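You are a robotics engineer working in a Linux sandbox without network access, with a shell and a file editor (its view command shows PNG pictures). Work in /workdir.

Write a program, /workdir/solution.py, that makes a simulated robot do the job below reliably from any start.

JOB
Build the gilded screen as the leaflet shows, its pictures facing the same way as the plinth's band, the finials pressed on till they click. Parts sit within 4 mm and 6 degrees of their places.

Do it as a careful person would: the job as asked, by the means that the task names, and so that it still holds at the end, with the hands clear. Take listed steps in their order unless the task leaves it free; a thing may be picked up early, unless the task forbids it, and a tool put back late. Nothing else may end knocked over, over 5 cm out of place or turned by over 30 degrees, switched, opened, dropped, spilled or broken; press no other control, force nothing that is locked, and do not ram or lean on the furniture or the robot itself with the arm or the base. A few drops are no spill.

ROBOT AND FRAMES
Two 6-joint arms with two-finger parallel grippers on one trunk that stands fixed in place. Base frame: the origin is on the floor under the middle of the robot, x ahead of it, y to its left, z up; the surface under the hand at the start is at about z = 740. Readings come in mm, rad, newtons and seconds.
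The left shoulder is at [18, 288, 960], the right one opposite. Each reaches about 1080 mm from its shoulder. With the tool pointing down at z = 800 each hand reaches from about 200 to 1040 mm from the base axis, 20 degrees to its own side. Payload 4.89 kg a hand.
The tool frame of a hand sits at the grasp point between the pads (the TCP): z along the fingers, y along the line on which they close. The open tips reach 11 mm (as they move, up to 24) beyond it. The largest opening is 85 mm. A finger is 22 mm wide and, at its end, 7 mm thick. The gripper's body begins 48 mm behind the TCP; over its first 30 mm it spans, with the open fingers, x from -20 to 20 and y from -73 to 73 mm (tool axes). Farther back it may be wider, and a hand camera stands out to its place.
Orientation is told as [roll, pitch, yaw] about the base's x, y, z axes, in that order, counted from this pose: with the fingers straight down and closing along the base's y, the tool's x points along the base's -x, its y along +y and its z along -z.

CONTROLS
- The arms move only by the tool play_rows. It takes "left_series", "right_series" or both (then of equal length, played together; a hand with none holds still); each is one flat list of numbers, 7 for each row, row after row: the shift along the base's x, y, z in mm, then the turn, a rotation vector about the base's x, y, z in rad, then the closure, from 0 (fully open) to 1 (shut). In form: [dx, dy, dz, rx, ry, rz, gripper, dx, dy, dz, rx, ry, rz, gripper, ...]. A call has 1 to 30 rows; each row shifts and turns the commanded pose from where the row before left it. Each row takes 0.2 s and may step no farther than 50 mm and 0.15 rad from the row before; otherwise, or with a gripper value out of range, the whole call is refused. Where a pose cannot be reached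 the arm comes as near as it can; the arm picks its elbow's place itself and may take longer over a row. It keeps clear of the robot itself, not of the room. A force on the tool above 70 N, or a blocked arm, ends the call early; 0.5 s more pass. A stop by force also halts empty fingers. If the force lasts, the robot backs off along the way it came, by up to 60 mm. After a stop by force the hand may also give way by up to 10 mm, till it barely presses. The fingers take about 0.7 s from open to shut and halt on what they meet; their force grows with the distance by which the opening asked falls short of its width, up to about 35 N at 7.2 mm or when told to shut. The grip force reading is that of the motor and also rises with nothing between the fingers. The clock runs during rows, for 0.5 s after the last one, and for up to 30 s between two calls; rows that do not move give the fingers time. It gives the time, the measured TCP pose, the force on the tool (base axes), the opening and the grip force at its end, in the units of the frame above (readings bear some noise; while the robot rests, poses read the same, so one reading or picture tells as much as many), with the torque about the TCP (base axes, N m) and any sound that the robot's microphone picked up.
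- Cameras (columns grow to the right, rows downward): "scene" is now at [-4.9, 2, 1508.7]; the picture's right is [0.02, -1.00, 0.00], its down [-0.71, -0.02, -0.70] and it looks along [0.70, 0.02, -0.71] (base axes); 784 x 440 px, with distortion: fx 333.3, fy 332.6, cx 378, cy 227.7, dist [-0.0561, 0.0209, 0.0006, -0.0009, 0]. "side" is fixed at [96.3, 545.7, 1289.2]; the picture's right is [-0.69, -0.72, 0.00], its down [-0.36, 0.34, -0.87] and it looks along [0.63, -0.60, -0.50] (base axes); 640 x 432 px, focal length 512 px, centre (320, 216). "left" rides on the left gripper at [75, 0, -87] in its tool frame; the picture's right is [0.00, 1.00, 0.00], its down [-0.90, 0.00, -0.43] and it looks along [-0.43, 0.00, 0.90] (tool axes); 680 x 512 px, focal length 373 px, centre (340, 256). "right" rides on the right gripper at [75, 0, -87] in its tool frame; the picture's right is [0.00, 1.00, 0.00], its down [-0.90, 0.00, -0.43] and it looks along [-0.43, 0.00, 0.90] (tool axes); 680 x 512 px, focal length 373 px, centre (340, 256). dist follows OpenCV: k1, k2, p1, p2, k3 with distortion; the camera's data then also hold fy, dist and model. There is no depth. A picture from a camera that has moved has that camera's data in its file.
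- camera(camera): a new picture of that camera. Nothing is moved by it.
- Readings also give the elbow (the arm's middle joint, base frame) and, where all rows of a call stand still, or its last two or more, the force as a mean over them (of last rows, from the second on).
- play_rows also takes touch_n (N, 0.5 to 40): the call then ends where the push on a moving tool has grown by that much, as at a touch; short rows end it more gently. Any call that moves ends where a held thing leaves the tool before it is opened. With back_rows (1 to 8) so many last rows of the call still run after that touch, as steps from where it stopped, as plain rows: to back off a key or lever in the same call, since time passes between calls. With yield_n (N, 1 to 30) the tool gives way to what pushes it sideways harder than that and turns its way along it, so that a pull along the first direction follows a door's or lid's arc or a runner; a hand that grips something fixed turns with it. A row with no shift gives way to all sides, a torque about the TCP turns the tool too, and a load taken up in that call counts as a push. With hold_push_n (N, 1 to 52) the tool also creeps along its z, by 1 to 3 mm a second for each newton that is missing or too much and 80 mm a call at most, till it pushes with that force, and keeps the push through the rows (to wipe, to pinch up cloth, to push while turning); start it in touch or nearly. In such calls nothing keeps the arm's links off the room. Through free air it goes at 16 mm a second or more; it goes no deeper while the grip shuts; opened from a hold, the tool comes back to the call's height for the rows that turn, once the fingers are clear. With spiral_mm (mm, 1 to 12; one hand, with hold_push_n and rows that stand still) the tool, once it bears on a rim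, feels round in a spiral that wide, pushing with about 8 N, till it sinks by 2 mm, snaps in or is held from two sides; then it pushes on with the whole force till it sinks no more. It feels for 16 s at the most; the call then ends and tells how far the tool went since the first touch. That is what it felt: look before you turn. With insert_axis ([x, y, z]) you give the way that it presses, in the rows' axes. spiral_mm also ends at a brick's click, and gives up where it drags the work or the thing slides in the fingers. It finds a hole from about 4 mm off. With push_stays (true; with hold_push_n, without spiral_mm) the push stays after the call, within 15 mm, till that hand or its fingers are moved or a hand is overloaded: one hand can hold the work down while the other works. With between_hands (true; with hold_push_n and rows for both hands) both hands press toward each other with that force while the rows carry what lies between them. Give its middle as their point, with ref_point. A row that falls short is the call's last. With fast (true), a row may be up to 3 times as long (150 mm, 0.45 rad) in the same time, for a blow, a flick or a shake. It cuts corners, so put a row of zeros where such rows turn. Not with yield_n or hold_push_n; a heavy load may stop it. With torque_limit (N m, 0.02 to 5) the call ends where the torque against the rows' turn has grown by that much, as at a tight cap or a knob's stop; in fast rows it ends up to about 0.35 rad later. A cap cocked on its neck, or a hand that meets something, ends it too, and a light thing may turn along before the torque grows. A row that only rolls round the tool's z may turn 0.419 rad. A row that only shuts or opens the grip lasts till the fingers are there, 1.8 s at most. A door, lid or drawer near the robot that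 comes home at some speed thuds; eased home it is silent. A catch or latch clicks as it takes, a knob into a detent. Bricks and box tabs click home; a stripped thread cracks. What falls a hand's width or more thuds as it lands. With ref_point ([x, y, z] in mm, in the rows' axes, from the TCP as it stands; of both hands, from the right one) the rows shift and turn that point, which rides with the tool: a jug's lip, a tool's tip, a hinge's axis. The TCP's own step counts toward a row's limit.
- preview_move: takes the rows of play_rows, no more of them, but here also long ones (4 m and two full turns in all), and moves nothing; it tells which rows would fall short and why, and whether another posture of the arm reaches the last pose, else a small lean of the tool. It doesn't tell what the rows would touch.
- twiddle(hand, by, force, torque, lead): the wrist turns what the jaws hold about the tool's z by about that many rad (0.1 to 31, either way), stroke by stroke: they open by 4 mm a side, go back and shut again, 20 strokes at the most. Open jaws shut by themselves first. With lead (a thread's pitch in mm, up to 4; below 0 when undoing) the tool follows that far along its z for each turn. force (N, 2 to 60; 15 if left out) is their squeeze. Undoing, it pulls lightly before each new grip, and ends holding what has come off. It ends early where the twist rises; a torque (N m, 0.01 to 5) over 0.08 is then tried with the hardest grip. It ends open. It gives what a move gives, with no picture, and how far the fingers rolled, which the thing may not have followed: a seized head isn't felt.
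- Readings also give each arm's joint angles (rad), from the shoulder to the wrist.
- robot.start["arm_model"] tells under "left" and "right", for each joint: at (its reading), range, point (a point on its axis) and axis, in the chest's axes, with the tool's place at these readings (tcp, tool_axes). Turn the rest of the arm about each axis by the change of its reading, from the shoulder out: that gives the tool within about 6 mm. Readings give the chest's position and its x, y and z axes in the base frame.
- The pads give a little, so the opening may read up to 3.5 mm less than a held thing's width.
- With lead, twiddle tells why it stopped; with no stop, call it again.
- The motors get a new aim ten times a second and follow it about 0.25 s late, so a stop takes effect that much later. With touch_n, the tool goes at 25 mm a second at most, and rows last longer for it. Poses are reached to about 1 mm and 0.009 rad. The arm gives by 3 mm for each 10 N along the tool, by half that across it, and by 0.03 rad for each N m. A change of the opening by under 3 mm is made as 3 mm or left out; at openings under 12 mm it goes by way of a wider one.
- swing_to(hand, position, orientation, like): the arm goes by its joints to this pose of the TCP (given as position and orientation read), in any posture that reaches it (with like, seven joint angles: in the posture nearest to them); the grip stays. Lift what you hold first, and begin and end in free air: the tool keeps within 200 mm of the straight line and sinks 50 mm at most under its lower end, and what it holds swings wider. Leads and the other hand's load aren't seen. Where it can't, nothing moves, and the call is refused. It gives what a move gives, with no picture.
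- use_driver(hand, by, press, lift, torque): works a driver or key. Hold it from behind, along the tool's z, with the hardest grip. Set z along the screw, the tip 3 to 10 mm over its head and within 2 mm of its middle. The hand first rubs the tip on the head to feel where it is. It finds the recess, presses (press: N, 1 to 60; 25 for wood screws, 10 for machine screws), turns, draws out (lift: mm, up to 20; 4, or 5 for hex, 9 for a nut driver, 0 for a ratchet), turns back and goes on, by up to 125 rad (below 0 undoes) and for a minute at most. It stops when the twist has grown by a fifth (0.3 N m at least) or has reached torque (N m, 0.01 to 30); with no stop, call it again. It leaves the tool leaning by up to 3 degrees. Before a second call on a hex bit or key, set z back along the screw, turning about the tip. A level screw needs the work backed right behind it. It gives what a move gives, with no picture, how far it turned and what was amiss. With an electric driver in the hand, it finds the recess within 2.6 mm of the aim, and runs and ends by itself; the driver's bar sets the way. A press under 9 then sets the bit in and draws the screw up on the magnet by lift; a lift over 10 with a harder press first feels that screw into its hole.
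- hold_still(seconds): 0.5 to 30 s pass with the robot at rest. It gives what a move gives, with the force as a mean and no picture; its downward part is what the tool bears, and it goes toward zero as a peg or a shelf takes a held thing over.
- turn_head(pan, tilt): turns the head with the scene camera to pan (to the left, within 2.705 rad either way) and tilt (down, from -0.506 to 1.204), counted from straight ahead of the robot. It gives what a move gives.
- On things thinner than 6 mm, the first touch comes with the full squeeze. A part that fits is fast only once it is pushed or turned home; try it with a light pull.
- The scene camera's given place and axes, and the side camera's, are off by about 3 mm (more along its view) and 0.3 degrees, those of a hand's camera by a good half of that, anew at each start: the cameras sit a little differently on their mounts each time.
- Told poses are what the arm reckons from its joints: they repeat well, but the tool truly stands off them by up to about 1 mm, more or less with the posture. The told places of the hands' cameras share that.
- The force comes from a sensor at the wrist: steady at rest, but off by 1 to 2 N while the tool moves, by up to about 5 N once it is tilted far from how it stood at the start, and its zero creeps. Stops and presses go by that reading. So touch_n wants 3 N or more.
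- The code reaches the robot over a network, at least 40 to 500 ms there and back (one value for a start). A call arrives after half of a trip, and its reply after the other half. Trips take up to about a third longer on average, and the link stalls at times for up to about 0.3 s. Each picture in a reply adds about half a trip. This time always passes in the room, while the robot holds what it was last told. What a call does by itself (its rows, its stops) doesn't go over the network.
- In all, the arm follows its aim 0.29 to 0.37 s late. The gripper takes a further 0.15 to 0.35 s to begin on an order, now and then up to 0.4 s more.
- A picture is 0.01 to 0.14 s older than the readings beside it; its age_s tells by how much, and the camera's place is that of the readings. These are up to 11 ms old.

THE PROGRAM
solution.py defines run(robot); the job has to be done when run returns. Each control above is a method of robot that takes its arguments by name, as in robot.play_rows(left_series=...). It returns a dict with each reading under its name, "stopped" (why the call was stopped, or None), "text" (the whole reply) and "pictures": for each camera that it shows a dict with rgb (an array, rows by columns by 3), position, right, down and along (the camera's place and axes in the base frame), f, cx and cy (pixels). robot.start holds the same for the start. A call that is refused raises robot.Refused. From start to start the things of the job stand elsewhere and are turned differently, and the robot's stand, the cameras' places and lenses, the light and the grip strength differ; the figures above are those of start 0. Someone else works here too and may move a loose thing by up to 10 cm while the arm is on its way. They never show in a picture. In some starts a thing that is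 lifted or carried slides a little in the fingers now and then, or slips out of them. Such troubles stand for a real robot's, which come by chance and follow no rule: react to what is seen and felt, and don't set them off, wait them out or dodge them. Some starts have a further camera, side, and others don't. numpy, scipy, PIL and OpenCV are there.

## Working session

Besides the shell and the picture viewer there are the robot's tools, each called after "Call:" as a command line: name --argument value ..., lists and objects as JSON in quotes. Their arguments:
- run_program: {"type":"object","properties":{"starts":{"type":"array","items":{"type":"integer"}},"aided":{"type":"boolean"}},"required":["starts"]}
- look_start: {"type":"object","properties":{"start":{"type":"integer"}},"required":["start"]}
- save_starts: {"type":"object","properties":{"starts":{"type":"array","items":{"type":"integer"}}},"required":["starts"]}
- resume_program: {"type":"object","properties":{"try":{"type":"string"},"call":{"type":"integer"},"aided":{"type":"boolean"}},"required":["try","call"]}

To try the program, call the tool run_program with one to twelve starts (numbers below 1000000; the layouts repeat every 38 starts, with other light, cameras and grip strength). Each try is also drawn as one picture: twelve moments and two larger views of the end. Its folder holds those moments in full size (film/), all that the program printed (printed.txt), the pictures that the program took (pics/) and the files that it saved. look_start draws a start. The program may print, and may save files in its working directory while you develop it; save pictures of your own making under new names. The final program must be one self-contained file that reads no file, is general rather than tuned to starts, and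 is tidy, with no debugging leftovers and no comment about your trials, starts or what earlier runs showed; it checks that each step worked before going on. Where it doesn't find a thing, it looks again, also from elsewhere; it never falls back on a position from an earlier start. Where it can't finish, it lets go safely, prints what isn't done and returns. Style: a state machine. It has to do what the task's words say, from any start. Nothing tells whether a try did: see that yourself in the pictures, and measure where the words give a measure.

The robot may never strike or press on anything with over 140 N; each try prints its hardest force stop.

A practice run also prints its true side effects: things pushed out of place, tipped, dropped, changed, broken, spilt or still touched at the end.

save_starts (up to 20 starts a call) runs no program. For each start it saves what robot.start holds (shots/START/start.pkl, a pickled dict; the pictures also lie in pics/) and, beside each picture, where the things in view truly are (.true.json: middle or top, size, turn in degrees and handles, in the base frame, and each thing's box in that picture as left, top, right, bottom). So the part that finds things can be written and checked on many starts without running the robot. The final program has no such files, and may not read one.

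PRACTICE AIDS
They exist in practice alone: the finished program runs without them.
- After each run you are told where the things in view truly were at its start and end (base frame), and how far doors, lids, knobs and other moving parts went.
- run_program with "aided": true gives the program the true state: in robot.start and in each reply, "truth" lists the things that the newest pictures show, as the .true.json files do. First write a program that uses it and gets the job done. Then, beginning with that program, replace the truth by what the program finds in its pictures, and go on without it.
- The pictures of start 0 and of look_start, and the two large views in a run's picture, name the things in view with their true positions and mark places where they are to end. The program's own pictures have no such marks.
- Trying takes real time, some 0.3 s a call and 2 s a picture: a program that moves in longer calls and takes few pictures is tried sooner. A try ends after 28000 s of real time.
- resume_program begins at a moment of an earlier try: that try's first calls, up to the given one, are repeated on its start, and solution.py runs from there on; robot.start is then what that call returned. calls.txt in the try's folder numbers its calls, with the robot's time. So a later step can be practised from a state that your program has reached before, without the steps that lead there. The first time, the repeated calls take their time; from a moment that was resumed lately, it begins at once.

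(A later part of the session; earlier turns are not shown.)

View /workdir/v/a.png

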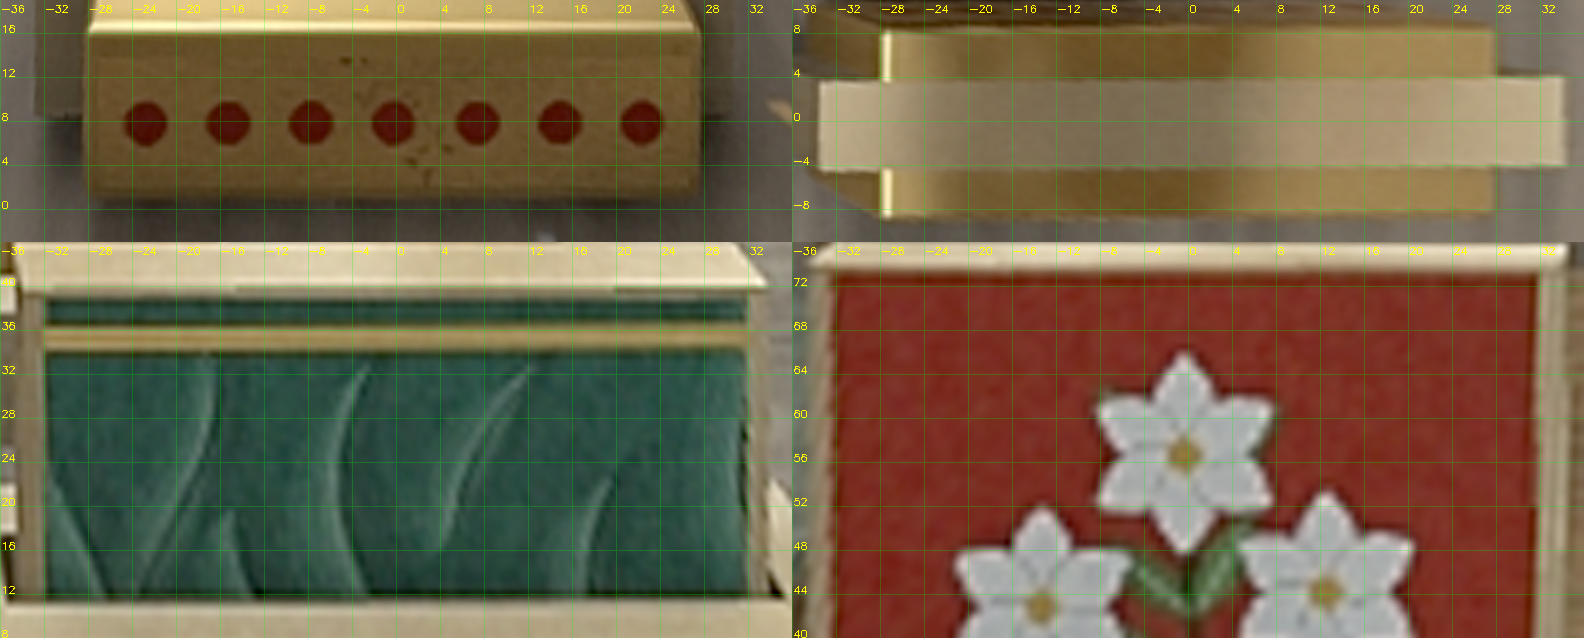

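```bash
cd /workdir && ls && ls src && wc -l src/* && cat src/a_head.py src/b_geom.py src/c_shape.py
```

```text
cal005.npy
dev.py
dv.py
lib0.py
mont.py
pics
pl005.npy
runs
shots
solution.py
solution_x.py
src
start0
t1.py
t10.py
t11.py
t12.py
t13.py
t14.py
t15.py
t16.py
t17.py
t18.py
t19.py
t2.py
t3.py
t4.py
t5.py
t6.py
t7.py
t8.py
t9.py
v
a_head.py
b_geom.py
c_shape.py
d_arm.py
d_parts.py
e_view.py
f_hand.py
g_scene.py
   14 src/a_head.py
  143 src/b_geom.py
   93 src/c_shape.py
  105 src/d_arm.py
  179 src/d_parts.py
  211 src/e_view.py
   86 src/f_hand.py
  169 src/g_scene.py
 1000 total
"""Builds the gilded screen: posts, green panels, rails, pictures, beam, finials, crest.

Every part is found by fitting its outline to pictures of the hand cameras, is measured again
in the fingers before it is set in, and is looked at once more when it has been let go.
Lengths are in mm and angles in rad; a pose is a 4 x 4 matrix in the robot's base frame.
"""
import copy
import enum
import itertools

import cv2
import numpy as np
from scipy.spatial.transform import Rotation


# ------------------------------------------------------------------ poses and boxes

X, Y, Z = np.eye(3)
QUARTER = np.pi / 2


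def pose(position=(0, 0, 0), turn=(0, 0, 0)):
    """A pose from a position and a rotation vector or matrix."""
    turn = np.asarray(turn, float)
    result = np.eye(4)
    result[:3, :3] = turn if turn.ndim == 2 else cv2.Rodrigues(turn)[0]
    result[:3, 3] = position
    return result


def spin(axis, angle):
    return pose(turn=np.asarray(axis, float) * angle)


def inverse(frame):
    return pose(-frame[:3, :3].T @ frame[:3, 3], frame[:3, :3].T)


def apply(frame, points):
    return np.asarray(points, float) @ frame[:3, :3].T + frame[:3, 3]


def shifted(frame, shift):
    """The pose moved along the base's axes."""
    return pose(shift) @ frame


def turn_between(start, end):
    """The rotation vector, in the base's axes, that leads from one pose to another."""
    return Rotation.from_matrix(end[:3, :3] @ start[:3, :3].T).as_rotvec()


def unit(vector):
    return vector / (np.linalg.norm(vector, axis=-1, keepdims=True) + 1e-12)


def norm(vector):
    return float(np.linalg.norm(vector))


def box(x, y, z, frame=None):
    """A box, as its pose and half sizes, from its ranges along the axes of a frame."""
    ranges = np.array([x, y, z], float)
    middle = pose(ranges.mean(1))
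    return (middle if frame is None else frame @ middle), np.abs(ranges[:, 1] - ranges[:, 0]) / 2


def placed(frame, boxes):
    return [(frame @ middle, half) for middle, half in boxes]


def corners(boxes):
    signs = np.array(list(itertools.product((-1, 1), repeat=3)))
    return np.vstack([apply(middle, signs * half) for middle, half in boxes])


def in_boxes(points, boxes):
    """The points in the frame of each box (boxes x points x 3), and the half sizes."""
    frames = np.array([middle for middle, _ in boxes])
    local = (points[None] - frames[:, None, :3, 3]) @ frames[:, :3, :3]
    return local, np.array([half for _, half in boxes])[:, None]


def distance_to(points, boxes):
    """How far each point is from the nearest box; below 0 inside."""
    if not boxes:
        return np.full(len(points), np.inf)
    local, half = in_boxes(points, boxes)
    beyond = np.abs(local) - half
    return (np.linalg.norm(np.maximum(beyond, 0), axis=2) + np.minimum(beyond.max(2), 0)).min(0)


def hidden(eye, points, boxes, shrink=0.15):
    """Which of the points the boxes hide from the eye."""
    if not boxes or not len(points):
        return np.zeros(len(points), bool)
    local, half = in_boxes(np.vstack([eye, points]), boxes)
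    ray = local[:, 1:] - local[:, :1] + 1e-9
    low, high = (-half + shrink - local[:, :1]) / ray, (half - shrink - local[:, :1]) / ray
    enter, leave = np.minimum(low, high).max(2), np.maximum(low, high).min(2)
    return ((enter < leave) & (enter < 1) & (leave > 0)).any(0)



def in_sight(eye, point, radius, boxes):
    """Those boxes that may hide something within radius of a point."""
    if not boxes:
        return []
    count = int(norm(point - eye) / 20) + 2
    local, half = in_boxes(np.linspace(eye, point, count), boxes)
    near = (np.abs(local) - half).max(2).min(1) < radius + 10
    return [solid for solid, keep in zip(boxes, near) if keep]


def gaps(movers, obstacles):
    """How far each moving box is at least from the nearest obstacle; below 0 where they overlap."""
    (first, half), (second, other) = (map(np.array, zip(*boxes)) for boxes in (movers, obstacles))
    turn = first[:, None, :3, :3].swapaxes(2, 3) @ second[:, :3, :3]
    apart = (second[:, :3, 3] - first[:, None, :3, 3]) @ first[:, :3, :3]
    half, other = np.broadcast_arrays(half[:, None], other)
    result = np.full(apart.shape[:2], -np.inf)
    for beyond in (np.abs(apart) - half - np.einsum('abij,abj->abi', np.abs(turn), other),
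                   np.abs(np.einsum('abi,abij->abj', apart, turn)) - other
                   - np.einsum('abi,abij->abj', half, np.abs(turn))):
        result = np.maximum(result, np.linalg.norm(np.maximum(beyond, 0), axis=2)
                            + np.minimum(beyond.max(2), 0))
    near = result < 25
    axes = unit(np.cross(np.eye(3)[:, None], turn[near].swapaxes(1, 2)[:, None]).reshape(-1, 9, 3))
    beyond = (np.abs(axes @ apart[near][..., None]) - np.abs(axes) @ half[near][..., None]
              - np.abs(axes @ turn[near]) @ other[near][..., None])[..., 0]
    beyond[np.linalg.norm(axes, axis=2) < 0.5] = -np.inf
    result[near] = np.maximum(result[near], beyond.max(1, initial=-np.inf))
    return result.min(1)


def facing(position, along, across):
    """The pose whose z points along one direction, with its y as near as can be to another."""
    side = unit(np.cross(across, along))
    return pose(position, np.stack([side, np.cross(along, side), along], 1))


def heading(angle):
    return np.array([np.cos(angle), np.sin(angle), 0.0])


def angle_between(first, second):
    return float(np.arccos(np.clip(first @ second, -1, 1)))


def lattice(*ranges):
    """All shifts made of steps along some directions; each range is (direction, extent, step)."""
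    shifts = np.zeros((1, 3))
    for direction, extent, step in ranges:
        steps = np.arange(-round(extent / step), round(extent / step) + 1) * step
        shifts = (shifts[:, None] + steps[None, :, None] * direction).reshape(-1, 3)
    return shifts


# ------------------------------------------------------------------ shapes

def line(start, end, step=2.5):
    """Points along a straight edge, each with its direction."""
    start, end = np.array(start, float), np.array(end, float)
    count = max(2, round(norm(end - start) / step))
    share = (np.arange(count) + 0.5)[:, None] / count
    return np.hstack([start + share * (end - start), np.tile(unit(end - start), (count, 1))])


def circle(radius, frame, count=20):
    angle = (np.arange(count) + 0.5) * 2 * np.pi / count
    outward = np.stack([np.cos(angle), np.sin(angle), 0 * angle], 1)
    return np.hstack([apply(frame, radius * outward), np.cross(Z, outward) @ frame[:3, :3].T])


def box_edges(solid, step=2.5):
    middle, half = solid
    edges = []
    for axis in range(3):
        for signs in itertools.product((-1, 1), repeat=2):
            start, end = (apply(middle, np.insert(signs, axis, side) * half) for side in (-1, 1))
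            edges.append(line(start, end, min(max(step, half[axis] / 12), 6)))
    return np.vstack(edges)


class Lathe:
    """A body of revolution about the z axis of a frame; its profile lists (z, radius)."""

    def __init__(self, profile, frame=np.eye(4), count=24):
        self.frame = frame
        profile = np.array(profile, float)
        run = unit(np.diff(profile, axis=0))
        normals = np.stack([-run[:, 1], run[:, 0]], 1)
        self.flanks = np.array([
            [*(a + (b - a) * (i + 0.5) / parts), *normal]
            for a, b, normal in zip(profile, profile[1:], normals) if abs(normal[1]) > 0.1
            for parts in [max(1, round(norm(b - a) / 1.5))] for i in range(parts)])
        self.rings = np.vstack([circle(r, pose((0, 0, z)), count) for z, r in profile[1:-1]])
        self.before, self.after = np.repeat(normals[:-1], count, 0), np.repeat(normals[1:], count, 0)

    def outline(self, eye):
        """The silhouette and the creases that an eye sees."""
        eye = apply(inverse(self.frame), eye)
        z, radius, axial, radial = self.flanks.T
        cosine = (radius - axial / radial * (eye[2] - z)) / (np.hypot(*eye[:2]) + 1e-9)
        edges = []
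        for side in (-1, 1):
            angle = np.arctan2(eye[1], eye[0]) + side * np.arccos(np.clip(cosine, -1, 1))
            cos, sin = np.cos(angle), np.sin(angle)
            edges.append(np.stack([radius * cos, radius * sin, z, -axial * cos, -axial * sin, radial],
                                  1)[np.abs(cosine) < 0.98])
        sight = eye - self.rings[:, :3]
        sight = np.stack([sight[:, 2], (sight * np.cross(self.rings[:, 3:], Z)).sum(1)], 1)
        first, second = (sight * self.before).sum(1) > 0, (sight * self.after).sum(1) > 0
        sharp = (self.before * self.after).sum(1) < 0.3
        edges = np.vstack(edges + [self.rings[(first != second) | (sharp & first)]])
        return np.hstack([apply(self.frame, edges[:, :3]), edges[:, 3:] @ self.frame[:3, :3].T])


class Shape:
    """A part made of boxes and turned bodies, with marks: further lines on its faces."""

    def __init__(self, boxes=(), lathes=(), marks=(), cores=(), hull=()):
        self.lathes = lathes
        self.cores = list(boxes) + list(cores)
        self.hull = list(hull) or list(boxes)
        self.edges = np.vstack([self.true_edges(solid, list(boxes)) for solid in boxes]
                               + list(marks) + [np.zeros((0, 6))])
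        self.reach = max((norm(middle[:3, 3]) + norm(half) for middle, half in self.hull), default=0)

    @staticmethod
    def true_edges(solid, boxes):
        """The edges of one box that remain edges when all boxes are joined."""
        edges = box_edges(solid)
        first = np.roll(np.abs(edges[:, 3:]), 1, 1) * 0.05
        second = np.roll(first, 1, 1)
        filled = sum((distance_to(edges[:, :3] + a * first + b * second, boxes) < 0).astype(int)
                     for a in (-1, 1) for b in (-1, 1))
        return edges[filled % 2 == 1]

    def within(self, boxes):
        """The same shape, partly hidden by boxes that go with it."""
        shape = copy.copy(self)
        shape.cores = self.cores + boxes
        return shape

    def outline(self, eye, every=1):
        """Points and directions of the edges that an eye in the part's frame sees."""
        edges = np.vstack([self.edges] + [lathe.outline(eye) for lathe in self.lathes])[::every]
        return edges[~hidden(eye, edges[:, :3], self.cores)]
```

```bash
cd /workdir && cat src/d_arm.py src/d_parts.py
```

```text
# ------------------------------------------------------------------ the robot's build

WIDEST = 85.0
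CAMERA = np.array([75.0, 0.0, -87.0])


def finger_tip(opening):
    """How far the finger tips reach beyond the TCP."""
    return np.sqrt(57.15 ** 2 - (opening / 2 - 6) ** 2) - 33


def finger_boxes(opening):
    """The fingers and their linkage, in the tool's frame."""
    pad, tip, outer = opening / 2, finger_tip(opening), 63 + opening / 8
    boxes = [box((-20, 20), (-outer, outer), (-90, -48))]
    for side in (-1, 1):
        boxes += [box((-11, 11), side * np.array([pad, pad + 7.5]), (tip - 38, tip)),
                  box((-8, 8), side * np.array([pad + 7, pad + 14]), (tip - 38, tip - 6)),
                  box((-17, 17), side * np.array([pad, pad + 32]), (tip - 55, tip - 36)),
                  box((-20, 20), side * np.array([pad, (pad + 36 + outer) / 2]), (-60, tip - 54))]
    return boxes


HAND_BOXES = [box((-38, 38), (-38, 38), (-200, -97)), box((-56, 30), (-17, 17), (-128, -84)),
              box((30, 104), (-19, 19), (-135, -81))]


def pad_marks(opening):
    """The lines on the finger pads by which a hand's camera is calibrated."""
    pad, tip = opening / 2, finger_tip(opening)
    marks = []
    for side in (-1, 1):
        marks += [line((x, side * (pad + y), tip - 35.5), (x, side * (pad + y), tip - 5), 1.5)
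                  for x, y in ((-10.9, 0), (11, 1.3), (11, 6.6))]
        marks += [line((-6, side * pad, tip), (6, side * pad, tip), 1.5),
                  line((-9, side * pad, tip - 37.5), (9, side * pad, tip - 37.5), 2),
                  line((11, side * (pad + 1.8), tip - 37.5), (11, side * (pad + 6.1), tip - 37.5), 0.7)]
    return Shape(marks=marks)


def link(start, end, across, radius):
    """A box round one link of an arm."""
    frame = facing((start + end) / 2, unit(end - start), across)
    return frame, np.array([radius, radius, norm(end - start) / 2 + radius])


class Arm:
    """Where the links of one arm stand for a pose of its tool, with the elbow up."""

    UPPER, FORE, WRIST, HAND, OFFSET = 425.0, 392.0, 100.0, 242.0, 134.0

    def __init__(self, base):
        self.base = base
        self.offset = -np.sign(base[1]) * self.OFFSET

    def wrist(self, position, along):
        """The wrist's centre, the axis of the elbow, and the tool's x when it is not twisted."""
        centre = position - self.HAND * along
        x, y, _ = centre - self.base
        across = heading(np.arctan2(y, x) - np.arcsin(self.offset / max(np.hypot(x, y), 150)) + QUARTER)
        return centre, across, unit(np.cross(across, along))

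    def twist(self, tool):
        _, _, zero = self.wrist(tool[:3, 3], tool[:3, 2])
        return np.arctan2(-zero @ tool[:3, 1], zero @ tool[:3, 0])

    def spare(self, tool):
        """About how many mm the pose lies inside what the arm reaches in this posture."""
        centre, across, zero = self.wrist(tool[:3, 3], tool[:3, 2])
        reach = norm(centre + self.WRIST * zero - self.base - self.offset * across)
        return min(self.UPPER + self.FORE - 6 - reach, reach - 260, centre[0] - 240,
                   300 * (2.98 - abs(self.twist(tool))), 600 * (0.92 - abs(across @ tool[:3, 2])),
                   300 * (0.3 - tool[2, 2]))

    def boxes(self, tool):
        centre, across, zero = self.wrist(tool[:3, 3], tool[:3, 2])
        knuckle = centre + self.WRIST * zero
        end = knuckle - self.offset * across
        reach, ahead = norm(end - self.base), unit(end - self.base)
        foot = min((self.UPPER ** 2 - self.FORE ** 2 + reach ** 2) / (2 * reach), self.UPPER)
        elbow = self.base + foot * ahead + np.sqrt(self.UPPER ** 2 - foot ** 2) * np.cross(ahead, across)
        inward = self.offset * across
        return [link(centre, centre + 30 * tool[:3, 2], zero, 44), link(centre, knuckle, across, 44),
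                link(knuckle, end, zero, 44), link(elbow, end, across, 48),
                link(self.base + inward, elbow + inward, across, 62)]

    def path(self, start, goal, step, turn=0.13):
        """Poses on a straight line, turning the way that keeps the wrist within its range."""
        swing = unit(np.cross(start[:3, 2], goal[:3, 2])) * angle_between(start[:3, 2], goal[:3, 2])
        first, last = self.twist(start), self.twist(goal)
        count = 1 + int(norm(goal[:3, 3] - start[:3, 3]) / step)
        while True:
            poses = [start]
            for share in np.arange(1, count + 1) / count:
                position = start[:3, 3] + share * (goal[:3, 3] - start[:3, 3])
                along = pose(turn=share * swing)[:3, :3] @ start[:3, 2]
                zero = self.wrist(position, along)[2]
                poses.append(facing(position, along, np.cross(along, zero))
                             @ spin(Z, first + share * (last - first)))
            most = max(norm(turn_between(a, b)) for a, b in zip(poses, poses[1:]))
            if most <= turn or count > 150:
                return poses[1:]
            count = int(count * most / turn) + 1


# ------------------------------------------------------------------ the kit

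# The jig's frame lies in the middle of the plinth's top; the band faces its -x.
PITCH = 82.0
POST_YS = PITCH * np.array([-1.5, -0.5, 0.5, 1.5])
BAY_YS = PITCH * np.array([-1.0, 0.0, 1.0])
BOARD_TOP, TABLE_TOP = -30.0, -42.0


def frame_marks(corner, first, second, step=2.0):
    """The four sides of a rectangle."""
    corners = np.array(corner, float) + np.array([0 * first, first, first + second, second, 0 * first])
    return np.vstack([line(a, b, step) for a, b in zip(corners, corners[1:])])


def spots(middle, *ranges):
    return np.array(middle, float) + lattice(*ranges)


PLINTH = Shape([box((-50, 50), (-150, 150), (BOARD_TOP, 0))],
               marks=[frame_marks((-8.6, y - 6.1, 0), 17.2 * X, 12.2 * Y, 1.2) for y in POST_YS],
               cores=[box((x - 12, x + 12), (y - 19, y + 19), (BOARD_TOP, BOARD_TOP + 6))
                      for x in (-48, 48) for y in (-141, 141)])
BOARD = box((-168, 130), (-395, 400), (TABLE_TOP, BOARD_TOP))
TABLE = box((-600, 900), (-1200, 1200), (TABLE_TOP - 100, TABLE_TOP))
LEAFLET = box((0, 80), (-310, 310), (0, 320), pose((135, 0, TABLE_TOP), 0.4 * Y))


class Grasp:
    """A pose of the tool in a part's frame, with the part's width there and a cost."""

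    def __init__(self, tool, width, cost):
        self.tool, self.width, self.cost = tool, width, cost


def pinch(closing, width, anchors, bites, cost=0.0):
    """Grasps that close along one axis of a part, coming from all round that axis.

    Each anchor is (point, cost); each bite is (how far the tips reach past the point, how far
    the point lies beside the pads' middle, cost).
    """
    first = -Z if abs(closing[2]) < 0.5 else X
    grasps = []
    for angle, side, (point, far), (depth, aside, poor) in itertools.product(
            np.arange(24) * np.pi / 12, (1, -1), anchors, bites):
        tool = facing(point, apply(spin(closing, angle), first), side * closing)
        grasps.append(Grasp(tool @ pose((aside, 0, depth - finger_tip(width))), width, cost + far + poor))
    return grasps


class Rest:
    """A way in which a part stands or lies, with a point of it that then shows a telling paint."""

    def __init__(self, turn, height, paint, key, holder=()):
        self.frame = shifted(turn, -apply(turn, key))
        self.key_height = height - self.frame[2, 3]
        self.paint, self.holder = paint, list(holder)


class Kind:
    """One sort of part, in the frame that it has in the finished screen.

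    paints:  (paint, points, normal) of its faces
    rests:   the ways in which it can stand or lie, the usual one first
    twins:   the turns that leave it looking the same
    stroke:  how far above its seat it first meets what takes it
    sinks:   how far it may slide down its grooves by itself where the hand can't follow
    """

    def __init__(self, name, count, shape, paints, rests, grasps, twins, stroke, sinks=0):
        self.name, self.count, self.shape, self.paints = name, count, shape, paints
        self.rests, self.grasps, self.twins = rests, grasps, twins
        self.stroke, self.sinks = stroke, sinks
        self.centre = shape.hull[0][0][:3, 3]
        self.radius = norm(shape.hull[0][1])


UPRIGHT, HALF_TURN = np.eye(4), spin(Z, np.pi)
ON_BACK, ON_FACE, ON_SIDE = spin(Y, QUARTER), spin(Y, -QUARTER), spin(X, QUARTER)
LOW_BITES = [(0, 0), (4, 0.5), (-4, 0.5)]


def bites(*depths):
    """Bites of these depths, the first being the best, in the pads' middle or beside it."""
    return [(depth, aside, 0.4 * rank + cost) for rank, depth in enumerate(depths)
            for aside, cost in LOW_BITES]


def post():
    flanges = [box(side * np.array(x), (-11, 11), z) for side in (-1, 1)
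               for x, z in (((4.7, 11), (0, 124)), ((7, 11), (124, 130)))]
    shape = Shape(flanges + [box((-4.7, 4.7), (-6, 6), (0, 130)), box((-8, 8), (-5.5, 5.5), (-20, 0))],
                  [Lathe([(130, 0), (130, 4), (156, 4), (160, 2.2), (160, 0)], count=10)],
                  [line((x, y, 6), (x, y, 125), 4) for x in (-11, 11) for y in (-6.25, 6.25)],
                  hull=[box((-11, 11), (-11, 11), (0, 130)), box((-4, 4), (-4, 4), (130, 160)),
                        box((-8, 8), (-5.5, 5.5), (-20, 0))])
    paints = [('gilt', spots((0, 0, 146), (Z, 8, 4)), None)]
    paints += [('gilt', spots((11 * side, 0, 70), (Z, 45, 15)), side * X) for side in (-1, 1)]
    anchors = [((0, 0, z), cost) for z, cost in ((116, 0), (100, 1), (65, 2), (30, 3))]
    return Kind('post', 4, shape, paints,
                [Rest(UPRIGHT, 26, 'gilt', (-11, 0, 45), [box((-17, 17), (-28, 28), (-26, 0))]),
                 Rest(ON_BACK, 11, 'gilt', (0, 0, 146)), Rest(ON_SIDE, 11, 'gilt', (0, 0, 146))],
                pinch(X, 22, anchors, bites(20, 9)) + pinch(Y, 22, anchors, bites(20, 9), 1.0),
                [UPRIGHT, HALF_TURN], stroke=20)


def panel(name, count, paint, height, stroke, sinks):
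    shape = Shape([box((-4, 4), (-34, 34), (0, height))],
                  marks=[line((-4, y, 2), (-4, y, height - 6), 3) for y in (-32, 32)])
    face = np.vstack([spots((-4, y, height / 2 + 4), (Z, height / 2 - 12, 4)) for y in (-27, 27)])
    top = [((0, y, height), abs(y) / 5) for y in (0, -6, 6)]
    grasps = (pinch(X, 8, top, [(20, 0, 0), (13, 0, 0.3), (10, 0, 0.8)])
              + pinch(X, 8, [((0, -22, height / 2), 0), ((0, 22, height / 2), 0), ((0, 0, 8), 0)],
                      [(10, 0, 0)], 2.0)
              + pinch(Y, 68, [((0, 0, z), 0) for z in (12, height / 2, height - 12)],
                      [(12, 0, 0), (2.8, 0, 1.0)], 2.0))
    key = (-4, 24, height - 13)
    return Kind(name, count, shape, [(paint, face, -X), ('pale', face * (-1, 1, 1), X)],
                [Rest(UPRIGHT, 4, paint, key, [box((-12, 12), (-42.5, 42.5), (-4, 12))]),
                 Rest(ON_BACK, 4, paint, key), Rest(ON_FACE, 4, 'pale', (4, 0, height / 2))],
                grasps, [UPRIGHT], stroke, sinks)


def rail():
    shape = Shape([box((-9, 9), (-28, 28), (0, 16)), box((-4, 4), (-34, 34), (0, 16))])
    along = [((0, y, 8), abs(y) / 8) for y in (0, -17, 17)]
    flip = pose((0, 0, 16), np.pi * X)
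    return Kind('rail', 3, shape, [('shiny', spots((0, 0, 8), (Y, 20, 10)), None)],
                [Rest(UPRIGHT, 0, 'shiny', (0, 0, 8)), Rest(ON_BACK, 9, 'shiny', (0, 0, 8))],
                pinch(X, 18, along, bites(5.5, 2.5)) + pinch(Z, 16, along, bites(6.5, 3), 0.5)
                + pinch(Y, 68, along[:1], bites(5.5, 2.5), 1.5),
                [UPRIGHT, HALF_TURN, flip, flip @ HALF_TURN], stroke=90, sinks=22)


def beam():
    marks = [circle(4.55, pose((0, y, 18)), 14) for y in POST_YS]
    marks.append(frame_marks((-4.3, -12.25, 18), 8.6 * X, 24.5 * Y, 1.5))
    along = [((0, y, 9), abs(y) / 15) for y in (0, -15, 15, -40, 40, -70, 70)]
    return Kind('beam', 1, Shape([box((-14, 14), (-145, 145), (0, 18))], marks=marks),
                [('dark', spots((0, 0, 9) + 9 * side * Z, (X, 9, 9), (Y, 120, 30)), side * Z) for side in (-1, 1)],
                [Rest(UPRIGHT, 0, 'dark', (0, 22, 18)), Rest(ON_BACK, 14, 'gilt', (-14, 0, 9))],
                pinch(X, 28, along, bites(6.5, 3.5)) + pinch(Z, 18, along, bites(11, 4), 0.5),
                [UPRIGHT, HALF_TURN], stroke=30)


def finial():
    profile = [(0, 0), (0, 9), (12, 9), (15, 10.1), (18.5, 10.4), (21.5, 10.1), (26, 7.7), (30, 4.7), (35, 0)]
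    shape = Shape(lathes=[Lathe(profile)],
                  hull=[box((-9.5, 9.5), (-9.5, 9.5), (0, 27)), box((-4, 4), (-4, 4), (27, 35))])
    round_bites = [(8.7, 0, 0), (14, 0, 0.1), (6, 0, 0.8)] + [
        (depth, side * aside, cost) for depth, aside, cost in ((7, 2.5, 0.3), (6.2, 5, 0.7)) for side in (-1, 1)]
    grasps = [grasp for angle in np.arange(12) * np.pi / 12
              for grasp in pinch(heading(angle), 20.8, [((0, 0, 18), 0)], round_bites)]
    grasps += pinch(Z, 35, [((0, 0, 17.5), 0)], [(8, 0, 0)], 2.0)
    return Kind('finial', 4, shape, [('gilt', spots((0, 0, 15), (Z, 9, 3)), None)],
                [Rest(spin(Y, 1.484), 9, 'gilt', (0, 0, 15)), Rest(UPRIGHT, 0, 'gilt', (0, 0, 15))],
                grasps, [spin(Z, angle) for angle in np.arange(24) * np.pi / 12], stroke=12)


def crest():
    shape = Shape([box((-4, 4), (-20, 20), (0, 8)), box((-3.75, 3.75), (-11.75, 11.75), (-13, 0))],
                  [Lathe([(-4, 0), (-4, 25), (4, 25), (4, 0)], pose((0, 0, 28.5), QUARTER * Y), 48)],
                  hull=[box((-4, 4), (-25, 25), (0, 53.5)), box((-3.75, 3.75), (-11.75, 11.75), (-13, 0))])
    rim = circle(23, pose((0, 0, 28.5), QUARTER * Y), 8)[:, :3]
    disc = [((0, 0, 28.5), 0)]
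    return Kind('crest', 1, shape, [('gilt', rim, None)],
                [Rest(UPRIGHT, 17, 'gilt', (0, 0, 51), [box((-12, 12), (-21, 21), (-17, 0))]),
                 Rest(ON_BACK, 4, 'gilt', (0, 0, 51)), Rest(ON_FACE, 4, 'gilt', (0, 0, 51))],
                pinch(X, 8, disc, [(-3, 0, 0), (-12, 0, 1)]) + pinch(Y, 50, disc, [(2.8, 0, 0), (10, 0, 0)], 2.0),
                [UPRIGHT], stroke=13)


POST, RAIL, BEAM, FINIAL, CREST = post(), rail(), beam(), finial(), crest()
GREEN = panel('green panel', 3, 'green', 40, stroke=130, sinks=34)
LILY, OLIVE, STAR = (panel(name, 1, paint, 73, stroke=74, sinks=0) for name, paint in (
    ('lily panel', 'red'), ('olive panel', 'gilt'), ('star panel', 'blue')))
KINDS = [POST, CREST, GREEN, OLIVE, LILY, STAR, BEAM, RAIL, FINIAL]
```

```bash
cd /workdir && cat src/e_view.py src/f_hand.py
```

```text
# ------------------------------------------------------------------ pictures

BINS = 12

# Each paint by its gold, red and light, counted from those of the bare board.
PAINTS = {
    'gilt': lambda gold, red, light: (gold > 0.16) & (red > -0.12) & (red < 0.45),
    'pale': lambda gold, red, light: (gold > 0.05) & (red > -0.12) & (red < 0.11),
    'shiny': lambda gold, red, light: ((gold > 0.16) | (gold > 0.04) & (light > 0.2)) & (abs(red) < 0.3),
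    'dark': lambda gold, red, light: (gold < -0.05) & (gold > -0.3) & (red > -0.06) & (light < 0.2),
    'green': lambda gold, red, light: (gold > 0.15) & (red < -0.15),
    'red': lambda gold, red, light: (gold < -0.15) & (red > 0.45),
    'blue': lambda gold, red, light: (gold < -0.17) & (red < 0.02)}


def sample(image, pixels):
    """Reads an image between its pixels; the last axis of pixels holds column and row."""
    flat = pixels.reshape(-1, 2).astype(np.float32) - 0.5
    rows = len(flat) // 1024 + 1
    grid = np.resize(flat, (rows, 1024, 2))
    values = cv2.remap(image, grid, None, cv2.INTER_LINEAR, borderMode=cv2.BORDER_REPLICATE)
    return values.reshape(rows * 1024, -1)[:len(flat)].reshape(pixels.shape[:-1] + image.shape[2:])


class View:
    """One picture with its camera's pose and the boxes that stand in its way."""

    def __init__(self, picture, correction=np.eye(4), fingers=(), blockers=(), neutral=(0.08, 0.08, 4.8)):
        axes = np.stack([picture[name] for name in ('right', 'down', 'along')], 1)
        self.told = pose(picture['position'], Rotation.from_matrix(axes).as_matrix())
        self.camera = self.told @ correction
        self.focal = np.array([picture['f'], picture.get('fy', picture['f'])])
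        self.centre = np.array([picture['cx'], picture['cy']])
        self.distortion = picture.get('dist')
        self.blockers = list(blockers)
        self.rgb = picture['rgb']
        self.size = np.array(self.rgb.shape[1::-1])
        rgb = self.rgb.astype(np.float32)
        self.light = np.log(cv2.GaussianBlur(rgb.mean(2), (0, 0), 0.7) + 25)
        red, green, blue = cv2.split(np.log(cv2.GaussianBlur(rgb, (0, 0), 1.0) + 10))
        self.tint = cv2.merge([green - blue - 0.9 * (red - green), red - green, self.light])
        self.colour = self.tint * np.float32([1.2, 1.2, 1.0])
        self.neutral = neutral
        self.strengths = {}
        self.fingers = self.depths(fingers)

    def depths(self, boxes):
        """For every second pixel: how deep in the picture the nearest of the boxes lies."""
        grid = np.stack(np.meshgrid(*(np.arange(1, size + 1, 2) for size in self.size)), -1)
        rays = np.dstack([(grid - self.centre) / self.focal, np.ones(grid.shape[:2])]).astype(np.float32)
        depth = np.full(grid.shape[:2], np.inf)
        for middle, half in boxes:
            camera = (inverse(middle) @ self.camera).astype(np.float32)
            ray = rays @ camera[:3, :3].T + 1e-9
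            low, high = (-half - camera[:3, 3]) / ray, (half - camera[:3, 3]) / ray
            enter, leave = np.minimum(low, high).max(2), np.maximum(low, high).min(2)
            depth = np.where((0 < enter) & (enter < leave), np.minimum(depth, enter + 0.3), depth)
        return depth

    @property
    def eye(self):
        return self.camera[:3, 3]

    def pixels(self, points):
        """Where points, given in the camera's frame, appear."""
        flat = points[..., :2] / np.maximum(points[..., 2:], 1.0)
        if self.distortion is not None:
            square = np.minimum((flat ** 2).sum(-1, keepdims=True), 4.0)
            flat = flat * (1 + self.distortion[0] * square + self.distortion[1] * square ** 2)
        return flat * self.focal + self.centre

    def project(self, points):
        return self.pixels(apply(inverse(self.camera), points))

    def inside(self, pixels, border=4):
        return ((pixels > border) & (pixels < self.size - border)).all(-1)

    def sees(self, points, blockers=()):
        local = apply(inverse(self.camera), points)
        pixels = self.pixels(local)
        seen = (local[:, 2] > 20) & self.inside(pixels)
        columns, rows = pixels[seen].astype(int).T
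        seen[seen] = local[seen, 2] < self.fingers[rows // 2, columns // 2]
        seen[seen] = ~hidden(self.eye, points[seen], self.blockers + list(blockers))
        return seen

    def shows(self, paint, points):
        """Which of the points appear in this paint."""
        return PAINTS[paint](*(sample(self.tint, self.project(points)) - self.neutral).T)

    def outline(self, shape, frame, blockers=(), every=1):
        """The visible edge points of a part, in its own frame, and their normals in the picture."""
        edges = shape.outline(apply(inverse(frame), self.eye), every)
        edges = edges[self.sees(apply(frame, edges[:, :3]), blockers)]
        points = apply(frame, edges[:, :3])
        run = self.project(points + edges[:, 3:] @ frame[:3, :3].T) - self.project(points)
        length = np.linalg.norm(run, axis=1)
        keep = length * np.linalg.norm(points - self.eye, axis=1) > 0.2 * self.focal[0]
        return edges[keep, :3], (run[:, ::-1] * (1, -1))[keep] / length[keep, None]

    def strength(self, spread):
        """For each direction and pixel: how clearly an edge lies within spread pixels (0 to 1)."""
        if spread not in self.strengths:
            dx = cv2.Sobel(self.colour, cv2.CV_32F, 1, 0, scale=1 / 8)
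            dy = cv2.Sobel(self.colour, cv2.CV_32F, 0, 1, scale=1 / 8)
            xx, xy, yy = (cv2.GaussianBlur(v.sum(2), (0, 0), 0.6) for v in (dx * dx, dx * dy, dy * dy))
            maps = []
            for angle in np.arange(BINS) * np.pi / BINS:
                cos, sin = np.float32(np.cos(angle)), np.float32(np.sin(angle))
                across = np.maximum(cos * cos * xx + 2 * cos * sin * xy + sin * sin * yy, 0)
                edge = np.maximum(np.sqrt(across) - 1.5 * np.sqrt(np.abs(xx + yy - across)), 0) ** 2
                edge = edge / (edge + 0.035 ** 2)
                if spread:
                    edge = cv2.GaussianBlur(cv2.dilate(edge, np.ones((2 * spread + 1,) * 2)),
                                            (0, 0), 0.6 * spread)
                maps.append(np.pad(edge[1:-1, 1:-1], 1))
            self.strengths[spread] = np.stack(maps)
        return self.strengths[spread]

    def score(self, points, normals, spread):
        """Sums the edge strength over points (tries x points x 3) for each try."""
        bins = np.round(np.arctan2(normals[:, 1], normals[:, 0]) * BINS / np.pi).astype(int) % BINS
        pixels = np.clip(self.project(points), 0, self.size - 1).astype(int)
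        return self.strength(spread)[bins, pixels[..., 1], pixels[..., 0]].sum(-1)

    def nearest_edges(self, pixels, normals, reach):
        """Along each normal: the offset to the likeliest edge, and how clear it is (0 to 1)."""
        offsets = np.arange(-reach - 1.5, reach + 1.6, 0.5)
        spots = pixels[:, None] + offsets[None, :, None] * normals[:, None]
        along = (normals[:, ::-1] * (1, -1))[:, None]
        profile = sum(sample(self.colour, spots + side * along) for side in (-1, 0, 1)) / 3
        slope = np.linalg.norm(profile[:, 4:] - profile[:, :-4], axis=2) / 2
        left, middle, right = slope[:, :-2], slope[:, 1:-1], slope[:, 2:]
        offsets = offsets[3:-3]
        clear = middle ** 2 / (middle ** 2 + 0.03 ** 2) * ((middle >= left) & (middle > right))
        best = (clear * np.exp(-0.5 * (offsets / reach) ** 2)).argmax(1)
        rows = np.arange(len(best))
        bend = np.minimum((left - 2 * middle + right)[rows, best], -1e-6)
        fine = np.clip(0.25 * (left - right)[rows, best] / bend, -0.25, 0.25)
        return offsets[best] + fine, clear[rows, best]


def nudge(change):
    """A small pose from a shift and a rotation vector."""
    return pose(change[:3], change[3:])


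def adjust(terms, sigma, reaches):
    """Least squares on edges, near zero by sigma.

    Each term is (view, shape, blockers, relative), where relative(unknowns) is the pose of the
    shape in the frame of the view's camera. Returns the unknowns and each term's matched and
    expected number of edge points.
    """
    sigma = np.asarray(sigma, float)
    unknowns = np.zeros(len(sigma))
    for reach in reaches:
        rows, misses, weights, matches = [], [], [], []
        for view, shape, blockers, relative in terms:
            frame = relative(unknowns)
            points, normals = view.outline(shape, view.camera @ frame, blockers)
            if not len(points):
                matches.append((0.0, 0))
                continue
            pixels = view.pixels(apply(frame, points))
            miss, clear = view.nearest_edges(pixels, normals, reach)
            moved = [view.pixels(apply(relative(unknowns + step), points))
                     for step in np.diag(sigma * 1e-3)]
            rows.append(((np.array(moved) - pixels) * normals).sum(2).T * 1e3)
            misses.append(miss)
            weights.append(clear)
            matches.append((float((clear * np.exp(-0.5 * (miss / 0.8) ** 2)).sum()), len(points)))
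        if rows:
            rows, misses, weights = np.vstack(rows), np.concatenate(misses), np.concatenate(weights)
            step = np.zeros(len(sigma))
            for _ in range(4):
                robust = weights / (1 + ((misses - rows @ step) / (0.4 * reach)) ** 2) ** 2 * 2 / reach
                normal = (rows.T * robust) @ rows + np.eye(len(sigma))
                step = np.linalg.solve(normal, (rows.T * robust) @ misses - unknowns / sigma)
            unknowns = unknowns + step * sigma
    return unknowns, np.array(matches)


def refine(shape, frame, views, sigma, blockers=(), axes=None, centre=(0, 0, 0),
           reaches=(3, 3, 2, 2, 1.5, 1.5)):
    """Fits a part's pose to pictures; returns the pose and the share of its edges that match.

    sigma bounds the shifts along and turns about the given axes (the base's by default).
    """
    pivot = pose(apply(frame, centre), np.eye(3) if axes is None else axes[:3, :3])
    rest = inverse(pivot) @ frame
    terms = [(view, shape, in_sight(view.eye, pivot[:3, 3], shape.reach, blockers),
              lambda change, seen=inverse(view.camera) @ pivot: seen @ nudge(change) @ rest)
             for view in views]
    change, matches = adjust(terms, sigma, reaches)
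    return pivot @ nudge(change) @ rest, matches[:, 0].sum() / (matches[:, 1].sum() + 5)


def scan(shape, frames, shifts, views, spread, blockers=(), most=200):
    """Tries each pose with each shift; returns (score, pose) of its best shift, best first."""
    found = []
    in_way = [in_sight(view.eye, frames[0][:3, 3], shape.reach, blockers) for view in views]
    for frame in frames:
        total, count = np.zeros(len(shifts)), 5
        for view, solids in zip(views, in_way):
            points, normals = view.outline(shape, frame, solids, 1 + len(shape.edges) // most)
            total += view.score(apply(frame, points)[None] + shifts[:, None], normals, spread)
            count += len(points)
        found.append((total.max() / count, shifted(frame, shifts[total.argmax()])))
    return sorted(found, key=lambda entry: -entry[0])


# ------------------------------------------------------------------ moving a hand

class Trouble(Exception):
    """A step did not go as planned; the job looks again and makes a new plan."""


class Link:
    """Calls the robot's controls and keeps its newest readings."""

    def __init__(self, robot):
        self.robot = robot
        self.readings = dict(robot.start)

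    def call(self, control, **arguments):
        reply = getattr(self.robot, control)(**arguments)
        self.readings.update(reply)
        return reply


class Hand:
    """One arm with its gripper, its camera and the part that it holds."""

    def __init__(self, side, link):
        self.side, self.link = side, link
        start = link.readings
        self.arm = Arm(np.add(start['arm_model'][side]['point'][0], start['chest position']))
        self.asked = WIDEST
        self.correction = np.eye(4)
        self.part, self.grip = None, None

    def reading(self, name):
        return np.array(self.link.readings[f'{self.side}_{name}'], float)

    @property
    def tool(self):
        turn = Rotation.from_euler('xyz', self.reading('orientation')).as_matrix()
        return pose(self.reading('position'), turn * (-1, 1, -1))

    @property
    def opening(self):
        return float(np.clip(self.reading('width'), 0, WIDEST))

    def boxes(self, tool, opening):
        return placed(tool, finger_boxes(opening) + HAND_BOXES) + self.arm.boxes(tool)

    def load(self, tool):
        return placed(tool @ self.grip, self.part.kind.shape.hull) if self.part else []

    def play(self, poses, **options):
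        """Moves through poses, one to a row, and comes to rest; returns the last reply."""
        poses = [self.tool] + poses + (poses[-1:] or [self.tool])
        rows = [[*(b[:3, 3] - a[:3, 3]), *turn_between(a, b), 1 - self.asked / WIDEST]
                for a, b in zip(poses, poses[1:])]
        for first in range(0, len(rows), 30):
            series = np.ravel(rows[first:first + 30]).tolist()
            reply = self.link.call('play_rows', **{f'{self.side}_series': series}, **options)
            if reply['stopped']:
                break
        return reply

    def move(self, *goals, step=40.0):
        """Goes straight from goal to goal through free air."""
        poses = [self.tool]
        for goal in goals:
            poses += self.arm.path(poses[-1], goal, step)
        reply = self.play(poses[1:])
        if reply['stopped'] or norm(self.tool[:3, 3] - goals[-1][:3, 3]) > 10:
            raise Trouble(f'the {self.side} hand was stopped: {reply["stopped"]}')

    def settle(self, goal):
        """Creeps up to a pose that is near."""
        for _ in range(3):
            if norm(self.tool[:3, 3] - goal[:3, 3]) < 0.25 and norm(turn_between(self.tool, goal)) < 0.002:
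                break
            self.move(goal, step=10)

    def feel(self, goal, force, step=4.0):
        """Goes toward a pose till the push has grown by force; returns how many mm are left."""
        self.play(self.arm.path(self.tool, goal, step, 0.04), touch_n=force)
        return norm(self.tool[:3, 3] - goal[:3, 3])

    def open_to(self, opening):
        self.asked = float(np.clip(opening, 0, WIDEST))
        self.play([self.tool] * 2)
```

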